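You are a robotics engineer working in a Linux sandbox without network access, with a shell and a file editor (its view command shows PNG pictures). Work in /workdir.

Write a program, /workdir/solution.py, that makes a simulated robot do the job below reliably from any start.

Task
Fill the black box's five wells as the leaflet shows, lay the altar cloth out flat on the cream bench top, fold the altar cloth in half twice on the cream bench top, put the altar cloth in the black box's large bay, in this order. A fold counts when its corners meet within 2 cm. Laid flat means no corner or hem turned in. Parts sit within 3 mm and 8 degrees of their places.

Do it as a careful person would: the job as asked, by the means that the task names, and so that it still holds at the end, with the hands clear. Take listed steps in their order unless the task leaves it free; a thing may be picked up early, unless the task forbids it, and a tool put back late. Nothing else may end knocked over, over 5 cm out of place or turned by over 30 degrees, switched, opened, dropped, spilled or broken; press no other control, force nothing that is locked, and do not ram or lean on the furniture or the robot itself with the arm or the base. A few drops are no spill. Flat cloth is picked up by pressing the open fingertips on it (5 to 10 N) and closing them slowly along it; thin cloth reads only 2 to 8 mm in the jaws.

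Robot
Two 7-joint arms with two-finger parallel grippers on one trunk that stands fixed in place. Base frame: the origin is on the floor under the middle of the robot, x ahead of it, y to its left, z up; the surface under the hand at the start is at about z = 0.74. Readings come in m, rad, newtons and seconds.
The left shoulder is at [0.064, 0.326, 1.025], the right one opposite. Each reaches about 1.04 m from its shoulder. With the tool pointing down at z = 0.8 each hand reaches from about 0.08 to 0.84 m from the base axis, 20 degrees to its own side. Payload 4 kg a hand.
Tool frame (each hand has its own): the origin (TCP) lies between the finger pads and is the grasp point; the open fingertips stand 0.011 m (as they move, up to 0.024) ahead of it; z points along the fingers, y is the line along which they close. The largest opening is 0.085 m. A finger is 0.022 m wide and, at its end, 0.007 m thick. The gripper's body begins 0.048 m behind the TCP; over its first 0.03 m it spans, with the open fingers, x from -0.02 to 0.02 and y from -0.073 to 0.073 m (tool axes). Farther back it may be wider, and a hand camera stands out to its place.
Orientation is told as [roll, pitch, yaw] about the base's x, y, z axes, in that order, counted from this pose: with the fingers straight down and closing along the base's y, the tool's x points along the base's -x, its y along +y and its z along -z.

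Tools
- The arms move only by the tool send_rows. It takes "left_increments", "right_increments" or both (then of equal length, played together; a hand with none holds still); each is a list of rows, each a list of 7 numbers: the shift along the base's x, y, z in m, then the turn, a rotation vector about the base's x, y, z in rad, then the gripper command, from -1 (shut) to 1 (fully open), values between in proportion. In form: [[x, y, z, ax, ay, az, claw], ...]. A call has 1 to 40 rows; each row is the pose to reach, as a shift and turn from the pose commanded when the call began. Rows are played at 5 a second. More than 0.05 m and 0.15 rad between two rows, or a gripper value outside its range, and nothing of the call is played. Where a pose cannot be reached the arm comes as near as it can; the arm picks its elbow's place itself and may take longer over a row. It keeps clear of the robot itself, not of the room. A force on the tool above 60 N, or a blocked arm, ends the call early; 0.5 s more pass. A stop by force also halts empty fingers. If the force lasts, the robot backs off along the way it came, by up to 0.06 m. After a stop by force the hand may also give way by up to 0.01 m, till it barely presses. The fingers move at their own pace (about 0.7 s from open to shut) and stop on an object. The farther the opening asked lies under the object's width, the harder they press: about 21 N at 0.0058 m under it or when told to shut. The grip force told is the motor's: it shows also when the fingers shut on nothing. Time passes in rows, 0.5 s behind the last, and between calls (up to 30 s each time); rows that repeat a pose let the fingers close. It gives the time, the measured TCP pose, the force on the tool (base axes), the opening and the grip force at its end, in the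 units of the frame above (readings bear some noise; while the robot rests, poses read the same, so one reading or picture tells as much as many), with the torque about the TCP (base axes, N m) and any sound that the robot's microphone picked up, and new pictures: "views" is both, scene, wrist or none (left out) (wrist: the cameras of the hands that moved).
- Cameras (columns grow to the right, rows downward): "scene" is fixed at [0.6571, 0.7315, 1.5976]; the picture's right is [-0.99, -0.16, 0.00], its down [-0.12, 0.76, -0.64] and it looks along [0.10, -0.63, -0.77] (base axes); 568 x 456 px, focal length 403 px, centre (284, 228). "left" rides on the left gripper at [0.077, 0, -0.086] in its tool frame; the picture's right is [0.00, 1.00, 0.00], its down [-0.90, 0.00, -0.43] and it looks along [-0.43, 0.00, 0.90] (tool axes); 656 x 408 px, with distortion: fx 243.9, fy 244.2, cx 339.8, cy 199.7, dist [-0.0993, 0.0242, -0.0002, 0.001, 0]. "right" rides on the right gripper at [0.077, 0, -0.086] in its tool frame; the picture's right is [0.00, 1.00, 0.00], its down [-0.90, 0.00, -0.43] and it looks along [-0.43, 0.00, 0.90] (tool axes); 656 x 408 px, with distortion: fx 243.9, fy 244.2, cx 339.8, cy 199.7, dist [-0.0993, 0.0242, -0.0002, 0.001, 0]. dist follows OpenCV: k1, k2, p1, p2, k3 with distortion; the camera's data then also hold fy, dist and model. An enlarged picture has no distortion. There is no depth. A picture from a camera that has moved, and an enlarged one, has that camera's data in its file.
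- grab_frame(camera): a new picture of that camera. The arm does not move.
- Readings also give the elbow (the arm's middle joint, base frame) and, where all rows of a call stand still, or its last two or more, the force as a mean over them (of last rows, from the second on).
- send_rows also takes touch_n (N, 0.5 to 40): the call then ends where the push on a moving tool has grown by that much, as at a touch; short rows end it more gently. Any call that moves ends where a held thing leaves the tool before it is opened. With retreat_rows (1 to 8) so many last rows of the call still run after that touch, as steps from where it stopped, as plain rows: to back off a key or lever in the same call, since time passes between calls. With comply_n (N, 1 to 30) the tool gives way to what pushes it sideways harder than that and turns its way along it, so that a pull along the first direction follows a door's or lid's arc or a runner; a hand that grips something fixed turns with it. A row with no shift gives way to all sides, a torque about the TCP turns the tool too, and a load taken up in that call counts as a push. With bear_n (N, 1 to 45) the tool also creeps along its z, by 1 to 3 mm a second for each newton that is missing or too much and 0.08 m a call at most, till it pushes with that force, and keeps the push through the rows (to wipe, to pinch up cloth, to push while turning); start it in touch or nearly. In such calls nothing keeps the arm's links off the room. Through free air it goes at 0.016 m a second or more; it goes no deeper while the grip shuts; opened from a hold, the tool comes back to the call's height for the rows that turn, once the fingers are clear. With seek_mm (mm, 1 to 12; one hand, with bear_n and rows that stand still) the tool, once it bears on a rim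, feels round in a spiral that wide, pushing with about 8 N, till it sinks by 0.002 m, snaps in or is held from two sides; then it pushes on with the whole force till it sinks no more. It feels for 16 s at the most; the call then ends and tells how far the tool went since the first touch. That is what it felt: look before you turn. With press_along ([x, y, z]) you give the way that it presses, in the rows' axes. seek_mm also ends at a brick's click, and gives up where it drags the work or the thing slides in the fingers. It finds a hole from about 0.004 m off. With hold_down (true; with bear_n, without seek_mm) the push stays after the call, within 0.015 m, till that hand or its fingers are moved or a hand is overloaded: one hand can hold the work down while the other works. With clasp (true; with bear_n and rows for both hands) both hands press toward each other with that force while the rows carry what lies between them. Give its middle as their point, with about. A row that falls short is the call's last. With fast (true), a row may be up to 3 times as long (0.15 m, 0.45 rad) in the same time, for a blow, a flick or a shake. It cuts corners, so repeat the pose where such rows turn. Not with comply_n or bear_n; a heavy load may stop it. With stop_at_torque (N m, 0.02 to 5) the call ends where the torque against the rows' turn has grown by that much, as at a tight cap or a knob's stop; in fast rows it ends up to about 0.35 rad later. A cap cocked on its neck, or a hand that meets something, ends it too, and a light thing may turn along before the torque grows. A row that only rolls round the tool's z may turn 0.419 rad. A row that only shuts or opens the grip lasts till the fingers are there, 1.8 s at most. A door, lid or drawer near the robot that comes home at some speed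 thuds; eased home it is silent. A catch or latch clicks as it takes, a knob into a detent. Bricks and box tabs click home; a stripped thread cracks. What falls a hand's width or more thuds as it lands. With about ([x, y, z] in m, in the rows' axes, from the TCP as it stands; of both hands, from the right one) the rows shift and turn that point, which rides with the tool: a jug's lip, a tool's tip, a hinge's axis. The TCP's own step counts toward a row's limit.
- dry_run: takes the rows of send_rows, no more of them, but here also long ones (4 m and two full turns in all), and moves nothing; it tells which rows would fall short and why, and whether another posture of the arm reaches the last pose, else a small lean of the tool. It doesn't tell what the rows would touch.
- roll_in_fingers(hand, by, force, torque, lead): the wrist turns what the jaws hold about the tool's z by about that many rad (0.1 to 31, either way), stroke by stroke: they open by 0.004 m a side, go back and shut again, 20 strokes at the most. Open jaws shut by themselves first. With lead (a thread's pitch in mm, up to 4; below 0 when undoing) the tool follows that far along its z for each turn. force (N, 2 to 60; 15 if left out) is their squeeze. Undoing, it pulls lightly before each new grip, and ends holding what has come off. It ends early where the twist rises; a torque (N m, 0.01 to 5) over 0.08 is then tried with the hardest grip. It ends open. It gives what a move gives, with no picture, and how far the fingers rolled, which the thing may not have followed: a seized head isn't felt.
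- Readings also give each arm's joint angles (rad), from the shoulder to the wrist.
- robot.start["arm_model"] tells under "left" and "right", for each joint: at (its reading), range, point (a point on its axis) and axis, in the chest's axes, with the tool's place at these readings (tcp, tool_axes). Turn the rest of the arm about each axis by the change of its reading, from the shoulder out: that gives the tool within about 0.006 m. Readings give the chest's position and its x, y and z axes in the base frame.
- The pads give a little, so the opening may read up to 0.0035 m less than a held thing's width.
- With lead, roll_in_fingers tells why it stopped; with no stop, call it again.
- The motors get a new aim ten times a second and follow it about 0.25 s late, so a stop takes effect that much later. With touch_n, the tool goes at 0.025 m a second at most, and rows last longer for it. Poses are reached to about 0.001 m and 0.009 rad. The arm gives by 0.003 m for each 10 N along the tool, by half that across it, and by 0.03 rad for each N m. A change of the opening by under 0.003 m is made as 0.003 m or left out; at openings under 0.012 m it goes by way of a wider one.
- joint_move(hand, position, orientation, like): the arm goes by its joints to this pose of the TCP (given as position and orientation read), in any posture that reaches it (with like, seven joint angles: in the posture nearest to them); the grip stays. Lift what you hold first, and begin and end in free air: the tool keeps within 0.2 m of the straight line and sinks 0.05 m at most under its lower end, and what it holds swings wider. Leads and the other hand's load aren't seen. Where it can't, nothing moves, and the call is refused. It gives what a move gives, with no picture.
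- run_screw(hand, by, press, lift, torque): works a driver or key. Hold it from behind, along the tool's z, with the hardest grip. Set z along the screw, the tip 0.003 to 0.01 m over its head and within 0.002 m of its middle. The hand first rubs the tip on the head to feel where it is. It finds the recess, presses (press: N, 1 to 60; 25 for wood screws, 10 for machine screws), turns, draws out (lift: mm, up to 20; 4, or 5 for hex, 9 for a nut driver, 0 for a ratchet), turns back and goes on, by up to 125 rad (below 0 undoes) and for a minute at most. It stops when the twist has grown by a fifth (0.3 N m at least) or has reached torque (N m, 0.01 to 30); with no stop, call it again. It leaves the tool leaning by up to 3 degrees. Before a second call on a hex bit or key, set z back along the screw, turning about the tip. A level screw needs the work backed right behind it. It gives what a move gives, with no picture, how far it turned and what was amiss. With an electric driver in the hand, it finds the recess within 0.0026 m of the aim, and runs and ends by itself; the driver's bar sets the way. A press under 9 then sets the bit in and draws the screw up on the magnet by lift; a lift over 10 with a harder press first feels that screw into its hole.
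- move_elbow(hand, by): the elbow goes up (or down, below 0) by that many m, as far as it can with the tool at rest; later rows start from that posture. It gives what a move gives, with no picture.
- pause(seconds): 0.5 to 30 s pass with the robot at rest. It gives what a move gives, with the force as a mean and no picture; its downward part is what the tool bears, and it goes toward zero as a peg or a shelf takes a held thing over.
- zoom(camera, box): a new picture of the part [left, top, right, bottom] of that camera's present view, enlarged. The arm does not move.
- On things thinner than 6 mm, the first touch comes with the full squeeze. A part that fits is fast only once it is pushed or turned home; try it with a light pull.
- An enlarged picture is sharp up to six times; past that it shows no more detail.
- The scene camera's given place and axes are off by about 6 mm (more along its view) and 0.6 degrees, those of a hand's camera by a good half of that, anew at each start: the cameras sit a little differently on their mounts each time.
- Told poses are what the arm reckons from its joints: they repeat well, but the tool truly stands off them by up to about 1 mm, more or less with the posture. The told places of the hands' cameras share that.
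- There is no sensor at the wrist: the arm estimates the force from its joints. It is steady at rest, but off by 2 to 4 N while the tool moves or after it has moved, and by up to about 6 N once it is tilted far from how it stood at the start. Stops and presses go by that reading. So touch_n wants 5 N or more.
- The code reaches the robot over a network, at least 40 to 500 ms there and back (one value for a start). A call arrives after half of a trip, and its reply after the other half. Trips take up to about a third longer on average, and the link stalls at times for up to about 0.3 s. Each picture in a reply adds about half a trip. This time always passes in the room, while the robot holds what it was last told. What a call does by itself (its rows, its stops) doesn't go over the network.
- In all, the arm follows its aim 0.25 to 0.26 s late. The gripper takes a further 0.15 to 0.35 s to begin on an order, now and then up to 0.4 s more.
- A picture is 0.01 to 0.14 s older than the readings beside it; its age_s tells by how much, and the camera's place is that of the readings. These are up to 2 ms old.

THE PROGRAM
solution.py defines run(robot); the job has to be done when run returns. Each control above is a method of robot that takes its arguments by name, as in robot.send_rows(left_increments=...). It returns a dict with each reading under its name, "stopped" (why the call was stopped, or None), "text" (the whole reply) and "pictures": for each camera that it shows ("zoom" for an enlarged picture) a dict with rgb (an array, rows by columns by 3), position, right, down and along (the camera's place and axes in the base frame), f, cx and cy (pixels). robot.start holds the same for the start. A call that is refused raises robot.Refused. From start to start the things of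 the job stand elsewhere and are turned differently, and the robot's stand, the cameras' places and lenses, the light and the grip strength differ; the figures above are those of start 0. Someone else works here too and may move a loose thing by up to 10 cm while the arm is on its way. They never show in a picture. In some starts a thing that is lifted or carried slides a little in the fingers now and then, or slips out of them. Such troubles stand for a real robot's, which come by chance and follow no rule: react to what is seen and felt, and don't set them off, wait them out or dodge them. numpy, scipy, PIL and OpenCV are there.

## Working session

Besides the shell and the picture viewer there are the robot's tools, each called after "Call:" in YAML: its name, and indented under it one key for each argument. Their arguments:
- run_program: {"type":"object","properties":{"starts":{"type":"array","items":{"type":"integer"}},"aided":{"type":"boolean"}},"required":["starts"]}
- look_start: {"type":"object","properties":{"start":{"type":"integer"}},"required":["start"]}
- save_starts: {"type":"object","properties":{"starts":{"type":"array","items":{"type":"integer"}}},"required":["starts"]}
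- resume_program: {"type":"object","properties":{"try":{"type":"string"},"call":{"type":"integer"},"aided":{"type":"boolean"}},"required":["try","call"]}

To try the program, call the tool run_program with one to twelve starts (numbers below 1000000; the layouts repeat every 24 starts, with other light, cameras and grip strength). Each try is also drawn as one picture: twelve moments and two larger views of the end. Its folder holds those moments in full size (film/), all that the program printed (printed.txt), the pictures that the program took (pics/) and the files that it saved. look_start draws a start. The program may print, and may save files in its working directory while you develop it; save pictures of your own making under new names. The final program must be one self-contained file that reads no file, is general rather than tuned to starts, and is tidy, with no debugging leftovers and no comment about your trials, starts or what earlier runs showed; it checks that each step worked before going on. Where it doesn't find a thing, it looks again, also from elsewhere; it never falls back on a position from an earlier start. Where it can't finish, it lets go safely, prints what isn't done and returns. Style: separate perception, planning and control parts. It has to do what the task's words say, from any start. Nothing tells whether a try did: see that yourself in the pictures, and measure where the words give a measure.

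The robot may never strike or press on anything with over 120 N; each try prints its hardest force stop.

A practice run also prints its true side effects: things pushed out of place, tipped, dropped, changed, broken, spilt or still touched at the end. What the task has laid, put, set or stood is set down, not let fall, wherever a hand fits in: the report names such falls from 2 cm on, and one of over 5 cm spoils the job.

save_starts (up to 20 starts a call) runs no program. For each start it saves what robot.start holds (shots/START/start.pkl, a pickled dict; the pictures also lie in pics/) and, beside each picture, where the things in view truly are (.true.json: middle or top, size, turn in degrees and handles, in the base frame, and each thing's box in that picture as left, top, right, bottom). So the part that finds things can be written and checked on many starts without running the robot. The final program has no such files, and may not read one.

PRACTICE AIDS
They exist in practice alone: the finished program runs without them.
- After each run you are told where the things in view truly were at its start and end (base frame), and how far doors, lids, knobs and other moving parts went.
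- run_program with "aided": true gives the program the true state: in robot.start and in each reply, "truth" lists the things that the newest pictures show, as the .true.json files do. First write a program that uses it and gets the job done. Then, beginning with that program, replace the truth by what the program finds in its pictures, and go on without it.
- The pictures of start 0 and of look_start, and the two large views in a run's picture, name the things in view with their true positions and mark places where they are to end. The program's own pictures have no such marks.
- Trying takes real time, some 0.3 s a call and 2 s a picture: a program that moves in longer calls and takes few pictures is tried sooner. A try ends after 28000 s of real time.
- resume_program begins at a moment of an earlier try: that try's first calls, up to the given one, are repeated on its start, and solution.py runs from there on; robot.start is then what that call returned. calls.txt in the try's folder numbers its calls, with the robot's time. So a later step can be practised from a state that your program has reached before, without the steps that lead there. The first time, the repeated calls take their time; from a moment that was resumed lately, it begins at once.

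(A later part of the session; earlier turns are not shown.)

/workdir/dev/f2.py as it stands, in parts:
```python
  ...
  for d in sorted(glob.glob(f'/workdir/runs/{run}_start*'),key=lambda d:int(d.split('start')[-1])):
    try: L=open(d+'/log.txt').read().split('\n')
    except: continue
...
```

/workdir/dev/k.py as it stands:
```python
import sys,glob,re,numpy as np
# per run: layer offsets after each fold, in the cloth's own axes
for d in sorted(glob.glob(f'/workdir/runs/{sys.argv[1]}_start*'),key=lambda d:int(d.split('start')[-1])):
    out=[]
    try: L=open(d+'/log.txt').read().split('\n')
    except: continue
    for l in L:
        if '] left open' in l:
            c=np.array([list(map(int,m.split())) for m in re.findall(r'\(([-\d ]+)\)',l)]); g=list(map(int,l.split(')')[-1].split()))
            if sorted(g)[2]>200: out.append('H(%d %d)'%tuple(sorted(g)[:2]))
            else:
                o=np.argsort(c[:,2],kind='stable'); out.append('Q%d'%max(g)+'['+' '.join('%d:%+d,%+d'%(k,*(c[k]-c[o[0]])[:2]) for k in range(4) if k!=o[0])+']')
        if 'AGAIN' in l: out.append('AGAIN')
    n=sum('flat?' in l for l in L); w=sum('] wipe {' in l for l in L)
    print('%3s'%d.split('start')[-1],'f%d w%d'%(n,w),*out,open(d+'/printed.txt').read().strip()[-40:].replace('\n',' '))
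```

Call:
run_program:
  starts: [24,28,36,38,45,26,29,64,66,71,37,44]
  aided: true

```text
start 24: the program ran to its end; ended at 656 s after 335 calls; force stops 0; side effects: ak cloth is still touched; picture: runs/115_start24/film.png
truly, at the start (base frame, m): altar kit box middle [0.764, -0.326, 0.757], turned -80.0 degrees; votive candle middle [0.598, -0.157, 0.769], turned -80.0 degrees; moon oil bottle middle [0.567, -0.052, 0.779], turned -102.0 degrees; rose salt jar middle [0.571, -0.429, 0.771], turned -62.0 degrees; jade point middle [0.527, -0.104, 0.776], turned -60.0 degrees; incense tube middle [0.57, -0.297, 0.772], turned -113.0 degrees; altar cloth middle [0.677, 0.399, 0.761], its own corners [[0.578, 0.473, 0.742], [0.596, 0.325, 0.741], [0.648, 0.278, 0.741], [0.799, 0.43, 0.741]], 33% lying open; cream bench top top [0.85, 0.1, 0.74], turned 180.0 degrees; black box's large bay top [0.76, -0.301, 0.744], turned -170.0 degrees
truly, at the end (base frame, m): altar kit box middle [0.765, -0.326, 0.757], turned -80.0 degrees; votive candle middle [0.864, -0.414, 0.781], turned -89.0 degrees; moon oil bottle middle [0.822, -0.422, 0.791], turned -132.0 degrees; rose salt jar middle [0.782, -0.429, 0.783], turned -62.0 degrees; jade point middle [0.741, -0.436, 0.788], turned -50.0 degrees; incense tube middle [0.703, -0.444, 0.784], turned -112.0 degrees; altar cloth middle [0.662, 0.052, 0.743], its own corners [[0.545, -0.087, 0.765], [0.512, 0.197, 0.75], [0.802, 0.212, 0.745], [0.8, -0.083, 0.741]], 90% lying open; cream bench top top [0.85, 0.1, 0.74], turned 180.0 degrees; black box's large bay top [0.761, -0.3, 0.744], turned -170.0 degrees

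start 28: the program ran to its end; ended at 645 s after 262 calls; force stops 0; side effects: ak cloth is still touched; picture: runs/115_start28/film.png
truly, at the start (base frame, m): altar kit box middle [0.754, -0.323, 0.757], turned -93.0 degrees; votive candle middle [0.581, -0.311, 0.769], turned -86.0 degrees; moon oil bottle middle [0.592, -0.182, 0.779], turned -70.0 degrees; rose salt jar middle [0.673, -0.526, 0.771], turned -83.0 degrees; jade point middle [0.59, -0.255, 0.776], turned -79.0 degrees; incense tube middle [0.59, -0.41, 0.772], turned -97.0 degrees; altar cloth middle [0.727, 0.349, 0.761], its own corners [[0.628, 0.423, 0.742], [0.646, 0.276, 0.741], [0.698, 0.228, 0.741], [0.849, 0.38, 0.741]], 33% lying open; cream bench top top [0.9, 0.05, 0.74], turned -180.0 degrees; black box's large bay top [0.756, -0.297, 0.744], turned 177.0 degrees
truly, at the end (base frame, m): altar kit box middle [0.754, -0.323, 0.757], turned -93.0 degrees; votive candle middle [0.829, -0.432, 0.781], turned -106.0 degrees; moon oil bottle middle [0.787, -0.43, 0.791], turned -70.0 degrees; rose salt jar middle [0.746, -0.429, 0.783], turned -83.0 degrees; jade point middle [0.705, -0.426, 0.788], turned -63.0 degrees; incense tube middle [0.666, -0.424, 0.784], turned -98.0 degrees; altar cloth middle [0.704, 0.102, 0.751], its own corners [[0.682, 0.094, 0.749], [0.698, 0.307, 0.769], [0.709, 0.113, 0.741], [0.739, -0.103, 0.741]], 51% lying open; cream bench top top [0.9, 0.05, 0.74], turned -180.0 degrees; black box's large bay top [0.755, -0.297, 0.744], turned 177.0 degrees

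start 36: the program ran to its end; ended at 647 s after 320 calls; force stops 0; side effects: ak cloth is still touched; picture: runs/115_start36/film.png
truly, at the start (base frame, m): altar kit box middle [0.708, -0.308, 0.757], turned -96.0 degrees; votive candle middle [0.548, -0.38, 0.769], turned -100.0 degrees; moon oil bottle middle [0.54, -0.161, 0.779], turned -94.0 degrees; rose salt jar middle [0.545, -0.505, 0.771], turned -97.0 degrees; jade point middle [0.548, -0.328, 0.776], turned -66.0 degrees; incense tube middle [0.619, -0.515, 0.772], turned -119.0 degrees; altar cloth middle [0.677, 0.299, 0.761], its own corners [[0.578, 0.373, 0.742], [0.596, 0.225, 0.741], [0.648, 0.178, 0.741], [0.799, 0.33, 0.741]], 33% lying open; cream bench top top [0.85, 0.0, 0.74], turned 180.0 degrees; black box's large bay top [0.711, -0.282, 0.744], turned 174.0 degrees
truly, at the end (base frame, m): altar kit box middle [0.71, -0.307, 0.757], turned -96.0 degrees; votive candle middle [0.779, -0.42, 0.781], turned -150.0 degrees; moon oil bottle middle [0.738, -0.415, 0.791], turned -94.0 degrees; rose salt jar middle [0.697, -0.411, 0.783], turned -98.0 degrees; jade point middle [0.656, -0.407, 0.788], turned -66.0 degrees; incense tube middle [0.617, -0.404, 0.784], turned -120.0 degrees; altar cloth middle [0.673, 0.05, 0.741], its own corners [[0.513, -0.109, 0.741], [0.828, -0.1, 0.741], [0.834, 0.207, 0.743], [0.518, 0.208, 0.747]], 99% lying open; cream bench top top [0.85, 0.0, 0.74], turned 180.0 degrees; black box's large bay top [0.712, -0.281, 0.744], turned 174.0 degrees; leaflet middle [0.992, -0.026, 0.873], turned -102.0 degrees

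start 38: the program ran to its end; ended at 651 s after 284 calls; force stops 0; side effects: ak cloth is still touched; picture: runs/115_start38/film.png
truly, at the start (base frame, m): altar kit box middle [0.767, -0.223, 0.757], turned -98.0 degrees; votive candle middle [0.586, -0.327, 0.769], turned -82.0 degrees; moon oil bottle middle [0.586, -0.146, 0.779], turned -82.0 degrees; rose salt jar middle [0.693, -0.415, 0.771], turned -111.0 degrees; jade point middle [0.599, -0.27, 0.776], turned -71.0 degrees; incense tube middle [0.718, -0.508, 0.772], turned -74.0 degrees; altar cloth middle [0.727, 0.349, 0.761], its own corners [[0.628, 0.423, 0.742], [0.646, 0.275, 0.741], [0.698, 0.228, 0.741], [0.849, 0.38, 0.741]], 33% lying open; cream bench top top [0.9, 0.05, 0.74], turned 180.0 degrees; black box's large bay top [0.771, -0.197, 0.744], turned 172.0 degrees
truly, at the end (base frame, m): altar kit box middle [0.767, -0.223, 0.757], turned -98.0 degrees; votive candle middle [0.832, -0.338, 0.781], turned -107.0 degrees; moon oil bottle middle [0.791, -0.332, 0.791], turned -85.0 degrees; rose salt jar middle [0.749, -0.326, 0.783], turned -110.0 degrees; jade point middle [0.709, -0.32, 0.788], turned -68.0 degrees; incense tube middle [0.67, -0.314, 0.784], turned -67.0 degrees; altar cloth middle [0.731, 0.201, 0.748], its own corners [[0.83, 0.028, 0.757], [0.685, 0.177, 0.741], [0.691, 0.424, 0.741], [0.615, 0.183, 0.741]], 45% lying open; cream bench top top [0.9, 0.05, 0.74], turned 180.0 degrees; black box's large bay top [0.771, -0.197, 0.744], turned 172.0 degrees; leaflet middle [1.033, -0.107, 0.873], turned -98.0 degrees

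start 45: the program ran to its end; ended at 643 s after 271 calls; force stops 0; side effects: none; picture: runs/115_start45/film.png
truly, at the start (base frame, m): altar kit box middle [0.765, -0.282, 0.757], turned -92.0 degrees; votive candle middle [0.607, -0.344, 0.769], turned -88.0 degrees; moon oil bottle middle [0.574, -0.158, 0.779], turned -84.0 degrees; rose salt jar middle [0.713, -0.532, 0.771], turned -72.0 degrees; jade point middle [0.581, -0.259, 0.776], turned -80.0 degrees; incense tube middle [0.616, -0.422, 0.772], turned -89.0 degrees; altar cloth middle [0.727, 0.349, 0.761], its own corners [[0.628, 0.423, 0.742], [0.646, 0.275, 0.741], [0.698, 0.228, 0.741], [0.849, 0.38, 0.741]], 33% lying open; cream bench top top [0.9, 0.05, 0.74], turned 180.0 degrees; black box's large bay top [0.766, -0.256, 0.744], turned 178.0 degrees
truly, at the end (base frame, m): altar kit box middle [0.767, -0.279, 0.757], turned -92.0 degrees; votive candle middle [0.844, -0.387, 0.781], turned -87.0 degrees; moon oil bottle middle [0.802, -0.385, 0.791], turned -82.0 degrees; rose salt jar middle [0.761, -0.384, 0.783], turned -73.0 degrees; jade point middle [0.72, -0.383, 0.788], turned -62.0 degrees; incense tube middle [0.681, -0.381, 0.784], turned -89.0 degrees; altar cloth middle [0.668, 0.035, 0.75], its own corners [[0.558, -0.077, 0.761], [0.561, 0.187, 0.759], [0.584, -0.052, 0.763], [0.845, -0.051, 0.741]], 43% lying open; cream bench top top [0.9, 0.05, 0.74], turned 180.0 degrees; black box's large bay top [0.768, -0.253, 0.744], turned 178.0 degrees

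start 26: the program ran to its end; ended at 654 s after 296 calls; force stops 0; side effects: ak cloth is still touched; picture: runs/115_start26/film.png
truly, at the start (base frame, m): altar kit box middle [0.755, -0.391, 0.757], turned -94.0 degrees; votive candle middle [0.599, -0.431, 0.769], turned -86.0 degrees; moon oil bottle middle [0.596, -0.214, 0.779], turned -100.0 degrees; rose salt jar middle [0.687, -0.594, 0.771], turned -80.0 degrees; jade point middle [0.576, -0.368, 0.776], turned -62.0 degrees; incense tube middle [0.633, -0.563, 0.772], turned -98.0 degrees; altar cloth middle [0.727, 0.249, 0.761], its own corners [[0.628, 0.323, 0.742], [0.646, 0.175, 0.741], [0.698, 0.128, 0.741], [0.849, 0.28, 0.741]], 33% lying open; cream bench top top [0.9, -0.05, 0.74], turned 180.0 degrees; black box's large bay top [0.757, -0.365, 0.744], turned 176.0 degrees
truly, at the end (base frame, m): altar kit box middle [0.756, -0.39, 0.757], turned -94.0 degrees; votive candle middle [0.829, -0.5, 0.781], turned -127.0 degrees; moon oil bottle middle [0.787, -0.497, 0.791], turned -101.0 degrees; rose salt jar middle [0.746, -0.494, 0.783], turned -69.0 degrees; jade point middle [0.705, -0.491, 0.788], turned -65.0 degrees; incense tube middle [0.666, -0.488, 0.784], turned -98.0 degrees; altar cloth middle [0.684, 0.083, 0.748], its own corners [[0.757, 0.022, 0.741], [0.736, 0.022, 0.768], [0.75, 0.007, 0.748], [0.754, 0.016, 0.742]], 24% lying open; cream bench top top [0.9, -0.05, 0.74], turned 180.0 degrees; black box's large bay top [0.757, -0.364, 0.744], turned 176.0 degrees; leaflet middle [1.032, -0.133, 0.873], turned -104.0 degrees

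start 29: the program ran to its end; ended at 644 s after 262 calls; force stops 0; side effects: ak cloth is still touched; picture: runs/115_start29/film.png
truly, at the start (base frame, m): altar kit box middle [0.763, -0.372, 0.757], turned -102.0 degrees; votive candle middle [0.594, -0.269, 0.769], turned -68.0 degrees; moon oil bottle middle [0.598, -0.163, 0.779], turned -111.0 degrees; rose salt jar middle [0.58, -0.491, 0.771], turned -81.0 degrees; jade point middle [0.66, -0.162, 0.776], turned -80.0 degrees; incense tube middle [0.575, -0.41, 0.772], turned -79.0 degrees; altar cloth middle [0.727, 0.349, 0.761], its own corners [[0.628, 0.423, 0.742], [0.646, 0.275, 0.741], [0.698, 0.228, 0.741], [0.849, 0.38, 0.741]], 33% lying open; cream bench top top [0.9, 0.05, 0.74], turned 180.0 degrees; black box's large bay top [0.768, -0.347, 0.744], turned 168.0 degrees
truly, at the end (base frame, m): altar kit box middle [0.763, -0.373, 0.757], turned -102.0 degrees; votive candle middle [0.821, -0.492, 0.781], turned -68.0 degrees; moon oil bottle middle [0.78, -0.483, 0.791], turned -112.0 degrees; rose salt jar middle [0.739, -0.475, 0.783], turned -81.0 degrees; jade point middle [0.699, -0.467, 0.788], turned -71.0 degrees; incense tube middle [0.661, -0.459, 0.784], turned -80.0 degrees; altar cloth middle [0.687, 0.119, 0.753], its own corners [[0.686, 0.254, 0.743], [0.63, 0.023, 0.747], [0.685, 0.268, 0.743], [0.64, 0.048, 0.741]], 24% lying open; cream bench top top [0.9, 0.05, 0.74], turned 180.0 degrees; black box's large bay top [0.768, -0.347, 0.744], turned 168.0 degrees; leaflet middle [1.034, 0.111, 0.873], turned -89.0 degrees

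start 64: the program ran to its end; ended at 642 s after 257 calls; force stops 0; side effects: ak cloth is still touched; picture: runs/115_start64/film.png
truly, at the start (base frame, m): altar kit box middle [0.387, -0.71, 0.757], turned -116.0 degrees; votive candle middle [0.175, -0.656, 0.769], turned -153.0 degrees; moon oil bottle middle [0.322, -0.527, 0.779], turned -107.0 degrees; rose salt jar middle [0.191, -0.828, 0.771], turned -146.0 degrees; jade point middle [0.23, -0.593, 0.776], turned -116.0 degrees; incense tube middle [0.154, -0.755, 0.772], turned -102.0 degrees; altar cloth middle [0.761, -0.267, 0.761], its own corners [[0.743, -0.145, 0.742], [0.652, -0.262, 0.741], [0.655, -0.333, 0.741], [0.869, -0.331, 0.741]], 33% lying open; cream bench top top [0.672, -0.601, 0.74], turned 135.0 degrees; black box's large bay top [0.399, -0.687, 0.744], turned 154.0 degrees
truly, at the end (base frame, m): altar kit box middle [0.389, -0.711, 0.757], turned -116.0 degrees; moon oil bottle middle [0.378, -0.823, 0.791], turned 122.0 degrees; rose salt jar middle [0.341, -0.805, 0.783], turned -146.0 degrees; jade point middle [0.304, -0.786, 0.788], turned -146.0 degrees; incense tube middle [0.269, -0.769, 0.784], turned -103.0 degrees; altar cloth middle [0.622, -0.369, 0.756], its own corners [[0.692, -0.375, 0.781], [0.613, -0.349, 0.741], [0.539, -0.325, 0.741], [0.614, -0.369, 0.741]], 25% lying open; cream bench top top [0.672, -0.601, 0.74], turned 135.0 degrees; black box's large bay top [0.4, -0.688, 0.744], turned 154.0 degrees; leaflet middle [0.826, -0.676, 0.873], turned -133.0 degrees

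start 66: the program ran to its end; ended at 644 s after 253 calls; force stops 0; side effects: ak cloth is still touched; picture: runs/115_start66/film.png
truly, at the start (base frame, m): altar kit box middle [0.697, -0.356, 0.757], turned -89.0 degrees; votive candle middle [0.549, -0.37, 0.769], turned -88.0 degrees; moon oil bottle middle [0.559, -0.249, 0.779], turned -94.0 degrees; rose salt jar middle [0.642, -0.544, 0.771], turned -111.0 degrees; jade point middle [0.553, -0.32, 0.776], turned -73.0 degrees; incense tube middle [0.53, -0.446, 0.772], turned -58.0 degrees; altar cloth middle [0.677, 0.299, 0.761], its own corners [[0.578, 0.373, 0.742], [0.596, 0.225, 0.741], [0.648, 0.178, 0.741], [0.799, 0.33, 0.741]], 33% lying open; cream bench top top [0.85, 0.0, 0.74], turned 180.0 degrees; black box's large bay top [0.697, -0.33, 0.744], turned -179.0 degrees
truly, at the end (base frame, m): altar kit box middle [0.697, -0.356, 0.757], turned -89.0 degrees; votive candle middle [0.779, -0.459, 0.781], turned -127.0 degrees; moon oil bottle middle [0.737, -0.46, 0.791], turned -84.0 degrees; rose salt jar middle [0.696, -0.46, 0.783], turned -112.0 degrees; jade point middle [0.655, -0.461, 0.788], turned -119.0 degrees; incense tube middle [0.616, -0.461, 0.784], turned -58.0 degrees; altar cloth middle [0.662, 0.004, 0.754], its own corners [[0.573, 0.043, 0.741], [0.668, -0.145, 0.741], [0.637, 0.007, 0.741], [0.681, 0.172, 0.741]], 36% lying open; cream bench top top [0.85, 0.0, 0.74], turned 180.0 degrees; black box's large bay top [0.697, -0.33, 0.744], turned -179.0 degrees; leaflet middle [1.026, -0.116, 0.873], turned -74.0 degrees

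start 71: the program ran to its end; ended at 647 s after 286 calls; force stops 0; side effects: ak cloth is still touched; picture: runs/115_start71/film.png
truly, at the start (base frame, m): altar kit box middle [0.749, -0.297, 0.757], turned -95.0 degrees; votive candle middle [0.575, -0.327, 0.769], turned -93.0 degrees; moon oil bottle middle [0.652, -0.113, 0.779], turned -79.0 degrees; rose salt jar middle [0.709, -0.51, 0.771], turned -103.0 degrees; jade point middle [0.595, -0.277, 0.776], turned -70.0 degrees; incense tube middle [0.572, -0.375, 0.772], turned -98.0 degrees; altar cloth middle [0.727, 0.349, 0.761], its own corners [[0.628, 0.423, 0.742], [0.646, 0.276, 0.741], [0.698, 0.228, 0.741], [0.849, 0.38, 0.741]], 33% lying open; cream bench top top [0.9, 0.05, 0.74], turned -180.0 degrees; black box's large bay top [0.751, -0.271, 0.744], turned 175.0 degrees
truly, at the end (base frame, m): altar kit box middle [0.75, -0.297, 0.757], turned -95.0 degrees; votive candle middle [0.821, -0.409, 0.781], turned 178.0 degrees; moon oil bottle middle [0.779, -0.405, 0.791], turned -79.0 degrees; rose salt jar middle [0.739, -0.402, 0.783], turned -104.0 degrees; jade point middle [0.698, -0.398, 0.788], turned -64.0 degrees; incense tube middle [0.659, -0.395, 0.784], turned -99.0 degrees; altar cloth middle [0.6, 0.083, 0.746], its own corners [[0.5, 0.083, 0.774], [0.504, 0.076, 0.77], [0.508, 0.075, 0.766], [0.501, 0.087, 0.774]], 28% lying open; cream bench top top [0.9, 0.05, 0.74], turned -180.0 degrees; black box's large bay top [0.752, -0.272, 0.744], turned 175.0 degrees

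start 37: the program ran to its end; ended at 641 s after 274 calls; force stops 0; side effects: ak cloth is still touched; picture: runs/115_start37/film.png
truly, at the start (base frame, m): altar kit box middle [0.752, -0.389, 0.757], turned -93.0 degrees; votive candle middle [0.594, -0.416, 0.769], turned -94.0 degrees; moon oil bottle middle [0.585, -0.331, 0.779], turned -83.0 degrees; rose salt jar middle [0.548, -0.54, 0.771], turned -105.0 degrees; jade point middle [0.651, -0.203, 0.776], turned -63.0 degrees; incense tube middle [0.542, -0.44, 0.772], turned -104.0 degrees; altar cloth middle [0.677, 0.299, 0.761], its own corners [[0.578, 0.373, 0.742], [0.596, 0.225, 0.741], [0.648, 0.178, 0.741], [0.799, 0.33, 0.741]], 33% lying open; cream bench top top [0.85, 0.0, 0.74], turned 180.0 degrees; black box's large bay top [0.753, -0.363, 0.744], turned 177.0 degrees
truly, at the end (base frame, m): altar kit box middle [0.753, -0.39, 0.757], turned -92.0 degrees; votive candle middle [0.83, -0.499, 0.781], turned -114.0 degrees; moon oil bottle middle [0.788, -0.497, 0.791], turned -82.0 degrees; rose salt jar middle [0.747, -0.495, 0.783], turned -105.0 degrees; jade point middle [0.706, -0.493, 0.788], turned -63.0 degrees; incense tube middle [0.667, -0.491, 0.784], turned -104.0 degrees; altar cloth middle [0.719, 0.011, 0.748], its own corners [[0.591, -0.002, 0.753], [0.759, 0.22, 0.741], [0.579, -0.004, 0.761], [0.778, -0.18, 0.743]], 42% lying open; cream bench top top [0.85, 0.0, 0.74], turned 180.0 degrees; black box's large bay top [0.754, -0.364, 0.744], turned 178.0 degrees; leaflet middle [0.994, -0.003, 0.873], turned -109.0 degrees

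start 44: the program ran to its end; ended at 643 s after 308 calls; force stops 0; side effects: none; picture: runs/115_start44/film.png
truly, at the start (base frame, m): altar kit box middle [0.765, -0.293, 0.757], turned -91.0 degrees; votive candle middle [0.615, -0.321, 0.769], turned -114.0 degrees; moon oil bottle middle [0.582, -0.135, 0.779], turned -119.0 degrees; rose salt jar middle [0.604, -0.476, 0.771], turned -101.0 degrees; jade point middle [0.593, -0.264, 0.776], turned -79.0 degrees; incense tube middle [0.589, -0.385, 0.772], turned -108.0 degrees; altar cloth middle [0.727, 0.349, 0.761], its own corners [[0.628, 0.423, 0.742], [0.646, 0.275, 0.741], [0.698, 0.228, 0.741], [0.849, 0.38, 0.741]], 33% lying open; cream bench top top [0.9, 0.05, 0.74], turned 180.0 degrees; black box's large bay top [0.765, -0.267, 0.744], turned 179.0 degrees
truly, at the end (base frame, m): altar kit box middle [0.765, -0.289, 0.757], turned -91.0 degrees; votive candle middle [0.844, -0.396, 0.781], turned -155.0 degrees; moon oil bottle middle [0.801, -0.395, 0.791], turned -120.0 degrees; rose salt jar middle [0.761, -0.394, 0.783], turned -102.0 degrees; jade point middle [0.72, -0.393, 0.788], turned -62.0 degrees; incense tube middle [0.681, -0.392, 0.784], turned -107.0 degrees; altar cloth middle [0.723, 0.038, 0.741], its own corners [[0.578, 0.186, 0.747], [0.851, 0.174, 0.741], [0.871, -0.115, 0.742], [0.56, -0.119, 0.741]], 95% lying open; cream bench top top [0.9, 0.05, 0.74], turned 180.0 degrees; black box's large bay top [0.766, -0.264, 0.744], turned 179.0 degrees
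```

```bash
cd /workdir; python3 dev/k.py 115; python3 dev/f1.py 115; python3 dev/f2.py 115; grep -H "lower layer\|AGAIN\|FORCE" runs/115_start*/log.txt | sed 's#runs/115_##; s#/log.txt##'
```

```text
 24 f22 w17 H(7 10) Q13[0:-1,-4 1:+5,-1 2:-2,-10] AGAIN 
 26 f16 w13 H(6 10) AGAIN H(7 8) Q25[1:-21,-12 2:-1,-19 3:-1,-6] 
 28 f13 w5 H(7 12) Q18[0:+3,-4 1:+12,+11 2:+7,+6] AGAIN 
 29 f15 w3 H(10 13) AGAIN 
 36 f20 w12 H(3 10) AGAIN 
 37 f15 w3 H(12 16) AGAIN 
 38 f15 w5 H(9 9) AGAIN H(3 10) AGAIN 
 44 f18 w13 H(9 10) Q21[1:+3,+6 2:-6,+6 3:+2,+21] AGAIN 
 45 f14 w3 H(7 10) AGAIN 
 64 f14 w4 H(5 11) AGAIN 
 66 f15 w5 H(7 11) AGAIN 
 71 f13 w12 H(8 12) Q10[0:+0,-6 1:+8,-2 2:+3,+1] AGAIN H(3 4) Q13[0:+0,-11 1:+2,-3 3:-4,-11] 
115/24  own01 ov29 hem 313>306>311 | lowx  -4, -4 -55,-57 -54,-53 -54,-53 | lowy -6,-5 | held -94,-93 z39,43 | dx  +4, -3 dy  +1, +1 z 7,11 top 0.751
115/26  own01 ov29 hem 312>304>312 | lowx  -2, -5 -82,-84 -75,-80 -75,-80 | lowy -5,-4 | held -115,-115 z44,45 | dx  +4, +1 dy  -1, -1 z 5,11 top 0.751
115/26  own32 ov25 hem 314>308>310 | lowx  -4, +0 -85,-81 -81,-77 -81,-75 | lowy +0,+0 | held -117,-107 z44,42 | dx  +7, +5 dy  -1, -5 z 3,13 top 0.758
115/28  own01 ov28 hem 308>302>314 | lowx  -2, -3 -78,-83 -81,-76 -84,-76 | lowy -9,-7 | held -117,-118 z41,41 | dx  +4, -5 dy  +6, +3 z 3,11 top 0.751
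115/29  own01 ov28 hem 310>302>316 | lowx  -1, -4 -82,-86 -82,-79 -82,-79 | lowy -7,-9 | held -120,-118 z45,45 | dx  +4, +0 dy  +9, +8 z 4,11 top 0.751
115/36  own01 ov29 hem 309>304>311 | lowx  -3, -3 -57,-58 -56,-55 -56,-55 | lowy -4,-2 | held -100,-89 z40,45 | dx  -1, +2 dy  -1, +0 z 4,11 top 0.751
115/37  own01 ov27 hem 311>301>316 | lowx  -2, -2 -58,-58 -66,-50 -67,-49 | lowy -3,-3 | held -96,-91 z44,42 | dx +13, -5 dy  +0, -4 z11,11 top 0.76
115/38  own01 ov27 hem 308>303>314 | lowx  -3, -2 -80,-85 -84,-80 -87,-80 | lowy -5,-7 | held -123,-116 z41,40 | dx  +8, +1 dy  -2, -2 z 4,10 top 0.76
115/38  own32 ov24 hem 309>303>313 | lowx  -3, -2 -59,-57 -67,-55 -60,-52 | lowy -5,-5 | held -94,-81 z40,43 | dx  -2, +9 dy  +2, +4 z13,10 top 0.76
115/44  own01 ov26 hem 311>303>314 | lowx  -1, -2 -82,-80 -83,-77 -83,-77 | lowy -3,-1 | held -119,-112 z42,44 | dx  +8, +2 dy  +2, -1 z 6,10 top 0.763
115/45  own01 ov25 hem 310>306>318 | lowx  -2, -5 -85,-84 -81,-79 -81,-79 | lowy -1,-2 | held -118,-116 z45,39 | dx  +6, +0 dy  +3, +1 z 4,11 top 0.751
115/64  own01 ov29 hem 308>305>316 | lowx  -2, -2 -83,-87 -81,-83 -81,-83 | lowy +69,+74 | held -125,-99 z44,43 | dx  -1, +2 dy  +3, -6 z 5,10 top 0.75
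115/66  own01 ov28 hem 311>300>309 | lowx  -3, -1 -57,-53 -56,-48 -56,-48 | lowy -2,-4 | held -95,-85 z43,48 | dx  +5, +1 dy  +5, +5 z 3,11 top 0.751
115/71  own01 ov26 hem 310>301>313 | lowx  -2, -1 -85,-84 -83,-81 -83,-81 | lowy -1,+0 | held -120,-114 z43,43 | dx  +6, +5 dy  +5, +3 z 4,12 top 0.753
115/71  own10 ov27 hem 304>301>313 | lowx  -2, +0 -89,-80 -89,-73 -89,-73 | lowy +5,+6 | held -125,-114 z42,45 | dx  +2, +1 dy  +2, +4 z 2, 3 top 0.748
115/24  3012 l ov29 pre far  +0, -4 near  -5, +4 | low  +0, +0 -54, +0 -54, +0 | held -55, +4 z25 -68, -8 z32 | end  -1, -4  +5, -1  -2,-10 top 0.762
115/26  0321 l ov28 pre far  +0, -6 near  -5, -5 | low  +0, +1 -75, +8 -75, +8 | held -91, -9 z36 -102, +2 z23 | end  -1, -6  -1,-19 -21,-12 top 0.769
115/28  3012 l ov28 pre far  +5, -3 near  -3, +6 | low  +0, +0 -106, -8 -106, -8 | held -107,+13 z30 -123, +1 z41 | end  +3, -4 +12,+11  +7, +6 top 0.761
115/44  3012 l ov33 pre far  -2,-18 near  -7, +0 | low  +0, +0 -78, -2 -78, -2 | held -90,-12 z34 -111,-16 z40 | end  -2,-21  +1,-15  -8,-15 top 0.773
115/71  3012 l ov26 pre far  +4, -6 near  -3, -2 | low  +0, +0 -104, -2 -104, -2 | held -102, +5 z24 -114, +6 z35 | end  +0, -6  +8, -2  +3, +1 top 0.762
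115/71  2103 l ov28 pre far  +1, -1 near  +3, -1 | low  -1, +0 -79, +5 -79, +5 | held -90, -1 z33 -96, +6 z38 | end  +2, -3  +0,-11  -4,-11 top 0.762
start24:[  0.0] FORCE [2]
start24:[251.1] lower layer [[0.0048, -0.0036], [0.003, -0.0036]]
start24:[345.9] AGAIN after 2
start26:[  0.0] FORCE [1]
start26:[244.8] lower layer [[0.0025, -0.0019], [0.0023, -0.0019]]
start26:[295.9] AGAIN after 1
start26:[563.0] lower layer [[-0.0012, 0.0012], [0.0062, 0.0012]]
start28:[  0.0] FORCE [2]
start28:[206.4] lower layer [[0.0055, -0.0067], [0.0023, -0.0067]]
start28:[312.2] AGAIN after 2
start29:[  0.0] FORCE [1]
start29:[213.1] lower layer [[0.0013, -0.0032], [-0.0001, -0.0032]]
start29:[260.1] AGAIN after 1
start36:[  0.0] FORCE [1]
start36:[244.1] lower layer [[-0.0018, 0.0002], [0.0039, 0.0002]]
start36:[283.6] AGAIN after 1
start37:[  0.0] FORCE [1]
start37:[227.2] lower layer [[-0.0003, -0.003], [0.002, -0.003]]
start37:[266.2] AGAIN after 1
start38:[  0.0] FORCE [1]
start38:[193.1] lower layer [[0.0023, -0.0096], [0.0029, -0.0096]]
start38:[242.2] AGAIN after 1
start38:[414.1] lower layer [[0.0038, -0.0031], [0.0055, -0.0031]]
start38:[468.1] AGAIN after 1
start44:[  0.0] FORCE [2]
start44:[217.8] lower layer [[0.0029, -0.004], [0.0068, -0.004]]
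start44:[316.4] AGAIN after 2
start45:[  0.0] FORCE [1]
start45:[237.0] lower layer [[0.0012, 0.001], [0.0019, 0.001]]
start45:[300.8] AGAIN after 1
start64:[  0.0] FORCE [1]
start64:[268.7] lower layer [[-0.0041, 0.0009], [-0.0039, 0.0007]]
start64:[318.0] AGAIN after 1
start66:[  0.0] FORCE [1]
start66:[217.6] lower layer [[0.0005, 0.0002], [0.0064, 0.0002]]
start66:[257.5] AGAIN after 1
start71:[  0.0] FORCE [2]
start71:[213.6] lower layer [[0.0008, 0.0002], [0.0011, 0.0002]]
start71:[325.1] AGAIN after 2
start71:[544.0] lower layer [[-0.0047, 0.0063], [0.0014, 0.0065]]
```

```bash
cd /workdir; for s in 28 29 66 45; do echo "== $s"; awk '/beyond/{n++} n>=1' runs/115_start$s/log.txt | grep -v "hang open\|laid open\|released\|wiped\|lines\|fit \|lifted\|laid True\|\] \[(\|carry\|flap\|\]  open\|left open" | cut -c1-140 | head -48; done
```

```text
== 28
[226.8] beyond [0.0077, 0.0014]
[226.8] neat? [0.3184, 0.1565, 0.3132, 0.155] 0.0029 gaps [0.0, 0.0, 0.0, 0.0] [[0.5856, 0.219], [0.5963, -0.0992], [0.7527, -0.0917], [0.74
[226.8] wipe {'left': ([0.669, 0.062], [0.669, 0.06])}
[241.6] stop stopped in row 3 (left hand): the held thing left the tool; the commanded pose is now the measured one []
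[241.6] by way of rest True
[251.8] survey open 0.51 top 0.747 (830 -17 3) (517 -9 5) (520 -15 -12) (825 -14 1) 313 310 6 18 308 305
[282.9] survey open 0.28 top 0.761 (722 -26 3) (731 -11 2) (726 -16 11) (719 -22 1) 18 13 5 11 16 14
[282.9] beyond [0.0186]
[282.9] neat? [0.165, 0.1539, 0.1615, 0.1597] 0.0057 gaps [0.0064, 0.0067] [[0.7336, -0.023], [0.7264, 0.1418], [0.5725, 0.1401], [0.5738, -
[299.8] eased [0.0027]
[312.2] AGAIN after 2
[317.1] survey open 0.32 top 0.787 (706 184 1) (744 89 1) (702 -141 14) (729 121 1) 102 325 67 234 35 264
[317.1] flat? False 0.30 dep 0.068 (618 167 m1.0) (706 -144 m0.7)
[331.5] eased [0.0027]
[348.9] survey open 0.31 top 0.78 (732 300 1) (743 161 1) (594 33 1) (690 20 11) 139 301 283 196 151 97
[348.9] flat? False 0.28 dep 0.053 (748 295 m0.5) (705 313 m1.0) (596 31 m0.9) (691 19 m0.7)
[363.5] eased [0.0043]
[379.9] survey open 0.31 top 0.786 (726 293 1) (704 207 2) (606 55 1) (704 -5 1) 89 267 299 181 212 115
[379.9] flat? False 0.28 dep 0.035 (699 306 m0.9) (608 53 m1.0) (704 -5 m0.9)
[399.3] eased [0.0032]
[414.9] survey open 0.34 top 0.819 (745 147 1) (615 128 3) (763 110 1) (709 -152 1) 131 41 301 149 295 268
[414.9] flat? False 0.32 dep 0.078 (742 145 m0.8) (580 112 m1.0) (709 -152 m0.6)
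[429.0] eased [0.0024]
[445.7] survey open 0.37 top 0.791 (647 149 1) (657 300 14) (666 25 16) (755 -51 1) 152 126 227 275 365 118
[445.7] flat? False 0.37 dep 0.082 (658 304 m0.9) (755 -50 m1.0)
[464.4] eased [0.0019]
[481.8] survey open 0.35 top 0.803 (728 115 1) (687 313 17) (736 135 1) (661 -70 1) 203 22 197 185 384 218
[481.8] flat? False 0.36 dep 0.056 (687 318 m0.7) (661 -70 m1.0)
[481.8] spread 0.375 {'right': ([0.669, -0.036], 1.34, (0.35)), 'left': ([0.683, 0.283], -1.69, (0.35))}
[502.6] eased [0.0027, 0.0108]
[506.1] stretched 0.3742 [([ 0.2, -2.4, -1.1]), ([0.8, 3. , 1.5])] [0.0105, 0.0027]
[519.7] survey open 0.51 top 0.776 (631 122 2) (820 309 9) (611 75 1) (837 -91 8) 266 51 296 314 400 281
[519.7] flat? False 0.50 dep 0.111 (821 310 m1.0) (612 74 m0.9) (844 -102 m0.8)
[519.7] spread 0.245 {'left': ([0.814, 0.276], -1.29, (0.6)), 'right': ([0.646, 0.081], 0.22, (0.35))}
[539.3] eased [0.0035, 0.0027]
[542.6] stretched 0.2434 [([-0.6, -0.2, -2.5]), ([-0.3,  1.1,  0.4])] [0.0035, 0.0027]
[557.4] survey open 0.72 top 0.783 (754 157 1) (559 187 18) (563 -106 15) (869 -68 1) 198 325 253 293 402 309
[557.4] flat? False 0.71 dep 0.053 (557 189 m0.6) (566 -111 m1.0) (867 -67 m1.0)
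[557.4] wipe {'left': ([0.786, 0.128], [0.862, 0.177]), 'right': ([0.585, -0.09], [0.583, -0.106])}
[569.6] stop stopped in row 3 (left hand): the held thing left the tool; the commanded pose is now the measured one []
[569.6] by way of rest True
[579.7] survey open 0.65 top 0.772 (813 194 1) (608 185 11) (598 -55 1) (896 -33 1) 205 329 242 240 361 299
[579.7] flat? False 0.63 dep 0.045 (607 185 m0.8) (600 -55 m0.9) (893 -31 m1.0)
[579.7] spread 0.375 {'right': ([0.63, -0.037], 0.57, (0.35)), 'left': ([0.857, 0.167], 0.26, (0.6))}
[595.2] eased [0.0024, 0.0041]
[599.3] stretched 0.3687 [([-3.2, -2.4, -1.4]), ([4.6, 4.8, 0.2])] [0.0041, 0.0024]
[614.1] survey open 0.46 top 0.785 (785 241 2) (620 125 8) (865 -63 3) (662 158 4) 202 314 148 309 54 300
[614.1] flat? False 0.45 dep 0.129 (621 125 m1.0) (860 -59 m0.8)
== 29
[235.1] beyond [0.0087, 0.007]
[235.1] neat? [0.3163, 0.1581, 0.3182, 0.1573] 0.0026 gaps [0.0035, 0.0, 0.0, 0.0] [[0.5863, 0.2199], [0.593, -0.0964], [0.751, -0.095], [0.
[247.6] eased [0.0024]
[260.1] AGAIN after 1
[264.1] survey open 0.44 top 0.798 (709 37 12) (689 -174 12) (717 4 1) (647 206 4) 212 36 180 181 382 214
[264.1] flat? False 0.42 dep 0.078 (647 205 m1.0) (692 -179 m0.9)
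[264.1] spread 0.375 {'right': ([0.701, -0.145], 1.31, (0.35)), 'left': ([0.658, 0.172], -1.24, (0.35))}
[283.5] eased [0.0024, 0.0029]
[286.8] stretched 0.3732 [([2. , 0.7, 0.4]), ([0. , 0.2, 1.8])] [0.0029, 0.0024]
[302.5] survey open 0.46 top 0.769 (631 58 1) (862 -141 14) (633 49 1) (833 272 20) 305 9 295 298 414 300
[302.5] flat? False 0.45 dep 0.102 (870 -145 m0.8) (840 277 m0.7) (633 56 m0.5)
[302.5] spread 0.245 {'left': ([0.825, 0.246], 0.63, (0.35)), 'right': ([0.668, 0.057], 0.03, (0.35))}
[317.1] eased [0.002, 0.004]
[321.7] stretched 0.2439 [([ 0.5, -0.2,  0.7]), ([1.1, 1.2, 2.1])] [0.0015, 0.004]
[337.3] survey open 0.41 top 0.778 (560 91 11) (776 91 1) (571 87 15) (596 380 18) 216 12 291 206 341 294
[337.3] flat? False 0.40 dep 0.116 (596 383 m0.8) (563 90 m0.8)
[352.7] eased [0.004]
[371.7] survey open 0.21 top 0.795 (702 278 1) (654 19 5) (707 279 8) (707 85 1) 263 9 193 265 85 194
[371.7] flat? False 0.22 dep 0.079 (708 279 m0.6) (655 18 m0.5)
[385.1] eased [0.0048]
[401.0] survey open 0.21 top 0.792 (718 273 1) (643 14 9) (719 274 2) (689 80 1) 270 2 195 271 81 196
[401.0] flat? False 0.21 dep 0.078 (717 271 m0.7) (644 13 m0.5)
[415.2] eased [0.0044]
[431.3] survey open 0.22 top 0.792 (720 277 1) (649 44 1) (725 278 3) (706 75 1) 244 5 202 246 65 204
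[431.3] flat? False 0.22 dep 0.072 (723 276 m0.7) (649 43 m0.2)
[445.0] eased [0.0044]
[461.3] survey open 0.22 top 0.79 (714 279 1) (650 48 1) (721 282 4) (706 67 1) 240 8 212 245 59 216
[461.3] flat? False 0.22 dep 0.055 (720 280 m0.7) (624 74 m0.4) (698 32 m0.5)
[477.1] eased [0.0044]
[493.8] survey open 0.23 top 0.792 (704 277 3) (660 26 4) (706 280 5) (711 61 1) 255 4 216 258 62 219
[493.8] flat? False 0.23 dep 0.076 (706 278 m0.7) (662 26 m0.5) (705 28 m0.5)
[508.6] eased [0.004]
[525.6] survey open 0.23 top 0.791 (707 276 4) (654 29 2) (708 280 6) (709 55 1) 253 5 221 257 61 225
[525.6] flat? False 0.23 dep 0.065 (707 278 m0.7) (705 24 m0.5)
[544.4] eased [0.0055]
[559.5] survey open 0.25 top 0.787 (697 63 1) (625 -153 1) (723 75 22) (708 -164 1) 228 36 227 249 84 240
[561.9] survey open 0.25 top 0.787 (697 63 1) (625 -153 1) (723 75 22) (708 -164 1) 228 36 227 249 84 240
[561.9] flat? False 0.24 dep 0.059 (730 79 m0.9) (698 61 m0.6)
[582.1] eased [0.0044]
[597.1] survey open 0.28 top 0.788 (686 269 3) (660 19 11) (704 286 10) (709 14 1) 251 26 256 271 50 272
[597.1] flat? False 0.27 dep 0.079 (707 288 m0.9) (698 -1 m0.8)
[612.6] eased [0.0097]
[629.3] survey open 0.26 top 0.789 (686 256 3) (611 23 12) (683 269 5) (650 40 1) 245 13 219 256 44 231
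[629.3] flat? False 0.25 dep 0.073 (685 269 m0.2) (613 22 m0.7)
== 66
[239.0] beyond [0.0068, 0.0082]
[239.0] neat? [0.3159, 0.1551, 0.3142, 0.1575] 0.0029 gaps [0.0, 0.0, 0.0, 0.0] [[0.5645, 0.1901], [0.5683, -0.1257], [0.7235, -0.1261], [0.
[255.1] stop stopped in row 3 (right hand): the held thing left the tool; the commanded pose is now the measured one []
[255.1] eased [0.0]
[257.5] AGAIN after 1
[262.9] survey open 0.51 top 0.753 (731 175 3) (723 -128 12) (723 -133 1) (726 170 1) 303 308 7 12 298 303
[262.9] flat? False 0.49 dep 0.007 (732 174 m1.0) (574 180 m1.0) (575 -137 m1.0) (727 -131 m0.9)
[262.9] wipe {'left': ([0.711, 0.155], [0.649, 0.296])}
[279.0] survey open 0.52 top 0.751 (658 312 3) (783 27 11) (784 22 1) (659 309 1) 311 316 4 11 308 313
[279.0] flat? False 0.49 dep 0.004 (789 27 m1.0) (659 310 m0.6) (516 252 m1.0) (648 -36 m0.9)
[279.0] wipe {'right': ([0.656, -0.009], [0.65, -0.132])}
[293.6] survey open 0.53 top 0.751 (629 189 3) (773 -87 11) (774 -92 1) (630 186 1) 311 316 4 11 308 313
[293.6] flat? False 0.50 dep 0.003 (777 -90 m1.0) (630 187 m0.6) (492 120 m1.0) (640 -160 m0.9)
[308.4] eased [0.0015]
[312.5] stop stopped in row 16 (left hand): the held thing left the tool; the commanded pose is now the measured one []
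[316.5] survey open 0.19 top 0.833 (529 66 1) (599 -8 1) (590 15 1) (474 -3 -3) 102 80 88 25 125 117
[316.5] flat? False 0.19 dep 0.020 (534 67 m0.4) (663 7 m0.6)
[334.1] eased [0.0036]
[353.0] survey open 0.22 top 0.809 (632 172 1) (691 174 1) (660 140 15) (629 91 1) 59 45 81 48 104 60
[355.9] survey open 0.22 top 0.809 (632 172 1) (691 174 1) (660 140 15) (629 91 1) 59 45 81 48 104 60
[355.9] flat? False 0.21 dep 0.053 (651 284 m0.9) (657 59 m0.7) (726 95 m0.8)
[376.2] eased [0.0048]
[393.3] survey open 0.2 top 0.813 (636 180 1) (673 164 1) (634 135 2) (610 113 1) 40 45 72 49 81 33
[396.9] survey open 0.2 top 0.813 (636 180 1) (673 164 1) (634 135 2) (610 113 1) 40 45 72 49 81 33
[396.9] flat? False 0.19 dep 0.020 (648 65 m0.9)
[417.8] eased [0.0033]
[434.5] survey open 0.29 top 0.794 (617 -12 1) (702 59 1) (683 55 3) (649 -113 11) 111 94 106 20 180 172
[434.5] flat? False 0.29 dep 0.054 (760 52 m0.7) (653 -185 m0.8)
[454.8] eased [0.0036]
[473.5] survey open 0.33 top 0.779 (668 -36 1) (677 -129 1) (687 37 3) (566 91 1) 93 75 163 166 246 133
[473.5] flat? False 0.32 dep 0.072 (525 95 m0.5) (669 -190 m0.9)
[489.2] eased [0.0039]
[506.5] survey open 0.35 top 0.787 (698 -43 1) (683 -128 1) (690 46 3) (580 136 6) 86 89 214 174 283 142
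[506.5] flat? False 0.35 dep 0.059 (581 151 m0.9) (659 -182 m0.7)
[524.8] eased [0.0051]
[542.1] survey open 0.33 top 0.777 (670 -35 1) (686 -131 1) (611 126 10) (577 136 1) 97 172 195 268 288 37
[542.1] flat? False 0.32 dep 0.039 (577 135 m0.3) (659 -181 m0.7)
[560.7] eased [0.0027]
[577.3] survey open 0.3 top 0.793 (675 80 1) (659 26 1) (667 264 1) (610 183 1) 56 184 122 238 164 99
[577.3] flat? False 0.28 dep 0.046 (666 261 m1.0) (638 258 m0.9) (564 164 m1.0) (637 -45 m0.5)
[597.2] eased [0.0036]
[613.9] survey open 0.32 top 0.802 (659 -11 1) (716 50 1) (656 280 19) (623 108 1) 83 292 124 238 110 176
[613.9] flat? False 0.29 dep 0.322 (660 287 m0.4) (754 43 m0.6)
[633.6] eased [0.0024]
== 45
[266.2] beyond [0.0055, 0.0082]
[266.2] neat? [0.3162, 0.157, 0.3148, 0.1563] 0.0028 gaps [0.0, 0.0, 0.0, 0.0] [[0.5922, 0.2258], [0.5965, -0.0904], [0.7535, -0.0903], [0.7
[282.7] eased [0.0023]
[300.8] AGAIN after 1
[304.8] survey open 0.56 top 0.776 (709 134 4) (687 330 6) (679 78 1) (713 -84 4) 197 64 218 252 415 166
[304.8] flat? False 0.55 dep 0.099 (690 331 m0.6) (715 -83 m1.0) (823 27 m0.3)
[304.8] spread 0.375 {'right': ([0.712, -0.048], 1.64, (0.35)), 'left': ([0.694, 0.296], -1.47, (0.35))}
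[324.4] eased [0.0023, 0.0027]
[328.3] stretched 0.3744 [([0.6, 0.2, 0.3]), ([ 0.8,  3.1, -1. ])] [0.0027, 0.0023]
[343.6] survey open 0.52 top 0.765 (614 128 2) (853 318 14) (644 129 1) (824 -101 1) 306 30 311 282 420 292
[343.6] flat? False 0.51 dep 0.153 (861 322 m0.7) (616 128 m1.0) (824 -100 m0.6)
[343.6] spread 0.245 {'left': ([0.844, 0.291], 0.57, (0.35)), 'right': ([0.651, 0.125], 0.4, (0.35))}
[362.5] eased [0.0027, 0.0036]
[367.5] stretched 0.2437 [([-0.5,  0. , -0.7]), ([ 2.5,  1.5, -2.9])] [0.0027, 0.0036]
[384.4] survey open 0.45 top 0.776 (558 99 3) (578 360 8) (585 116 9) (854 104 1) 262 32 296 244 377 269
[384.4] flat? False 0.45 dep 0.128 (851 136 m0.6) (579 364 m0.9) (560 101 m1.0) (853 104 m0.9)
[384.4] spread 0.245 {'left': ([0.605, 0.347], -0.97, (0.35)), 'right': ([0.589, 0.119], 0.57, (0.35))}
[402.8] eased [0.0036, 0.0036]
[406.4] stretched 0.227 [([-0.2, -3.7, -0.1]), ([ 0.2,  4.7, -0.9])] [0.0032, 0.0036]
[419.9] survey open 0.47 top 0.778 (556 -81 13) (564 187 22) (585 -61 12) (852 -56 1) 268 35 297 249 377 267
[419.9] flat? False 0.44 dep 0.127 (848 -26 m0.5) (564 194 m0.6) (558 -83 m0.8)
[419.9] spread 0.245 {'left': ([0.591, 0.172], -0.72, (0.35)), 'right': ([0.581, -0.057], 0.84, (0.35))}
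[433.6] eased [0.0032, 0.0036]
[437.0] stretched 0.2389 [([ 0.1, -5.8, -0.7]), ([ 0.6,  5.4, -0.8])] [0.0036, 0.0036]
[452.4] survey open 0.45 top 0.781 (564 -83 17) (566 174 27) (589 -60 13) (857 -56 1) 257 34 295 236 372 268
[452.4] flat? False 0.43 dep 0.123 (852 -24 m0.6) (566 184 m0.9) (567 -85 m0.7)
[452.4] spread 0.245 {'left': ([0.594, 0.169], -0.97, (0.35)), 'right': ([0.588, -0.058], 0.92, (0.35))}
[465.5] eased [0.0027, 0.0036]
[469.0] stretched 0.2309 [([-0.7, -2. , -0.8]), ([-0.6,  3.9, -1.9])] [0.0027, 0.0036]
[482.4] survey open 0.43 top 0.782 (560 -77 15) (560 184 15) (586 -55 19) (850 -53 1) 261 34 291 240 375 265
[482.4] flat? False 0.41 dep 0.123 (844 -20 m0.5) (560 191 m0.3) (564 -79 m0.8)
[482.4] spread 0.245 {'left': ([0.591, 0.175], -0.75, (0.35)), 'right': ([0.585, -0.051], 0.95, (0.35))}
[492.9] stop stopped in row 6 (right hand): the held thing left the tool; the commanded pose is now the measured one []
[494.4] eased [0.0416, 0.042]
[499.1] survey open 0.43 top 0.78 (557 -74 16) (561 189 12) (586 -56 20) (850 -53 1) 263 34 294 246 377 265
[499.1] flat? False 0.43 dep 0.123 (846 -22 m0.3) (563 194 m0.4) (566 -76 m0.7)
[499.1] spread 0.245 {'left': ([0.593, 0.175], -0.73, (0.35)), 'right': ([0.588, -0.049], 0.91, (0.35))}
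[517.5] eased [0.0032, 0.004]
[520.9] stretched 0.2279 [([-1.9, -0.9, -1. ]), ([-2.6,  3.5, -1.2])] [0.0032, 0.004]
[534.6] survey open 0.42 top 0.781 (554 -78 20) (570 190 14) (584 -59 21) (842 -58 1) 269 36 289 249 368 259
[534.6] flat? False 0.40 dep 0.120 (571 196 m0.3) (556 -82 m0.7)
[534.6] spread 0.245 {'left': ([0.595, 0.17], -0.81, (0.35)), 'right': ([0.578, -0.055], 0.9, (0.35))}
[557.7] eased [0.0027, 0.0036]
[561.3] stretched 0.2297 [([-0.1, -2. , -0.1]), ([-2. ,  2.9, -1.6])] [0.0027, 0.0036]
[575.6] survey open 0.44 top 0.781 (561 -78 21) (564 188 20) (585 -50 23) (848 -52 1) 266 37 289 239 372 264
[575.6] flat? False 0.42 dep 0.121 (565 195 m0.3) (563 -81 m0.7)
[575.6] spread 0.245 {'left': ([0.594, 0.176], -0.82, (0.35)), 'right': ([0.582, -0.052], 0.98, (0.35))}
[588.1] stop stopped in row 6 (left hand): the held thing left the tool; the commanded pose is now the measured one []
```

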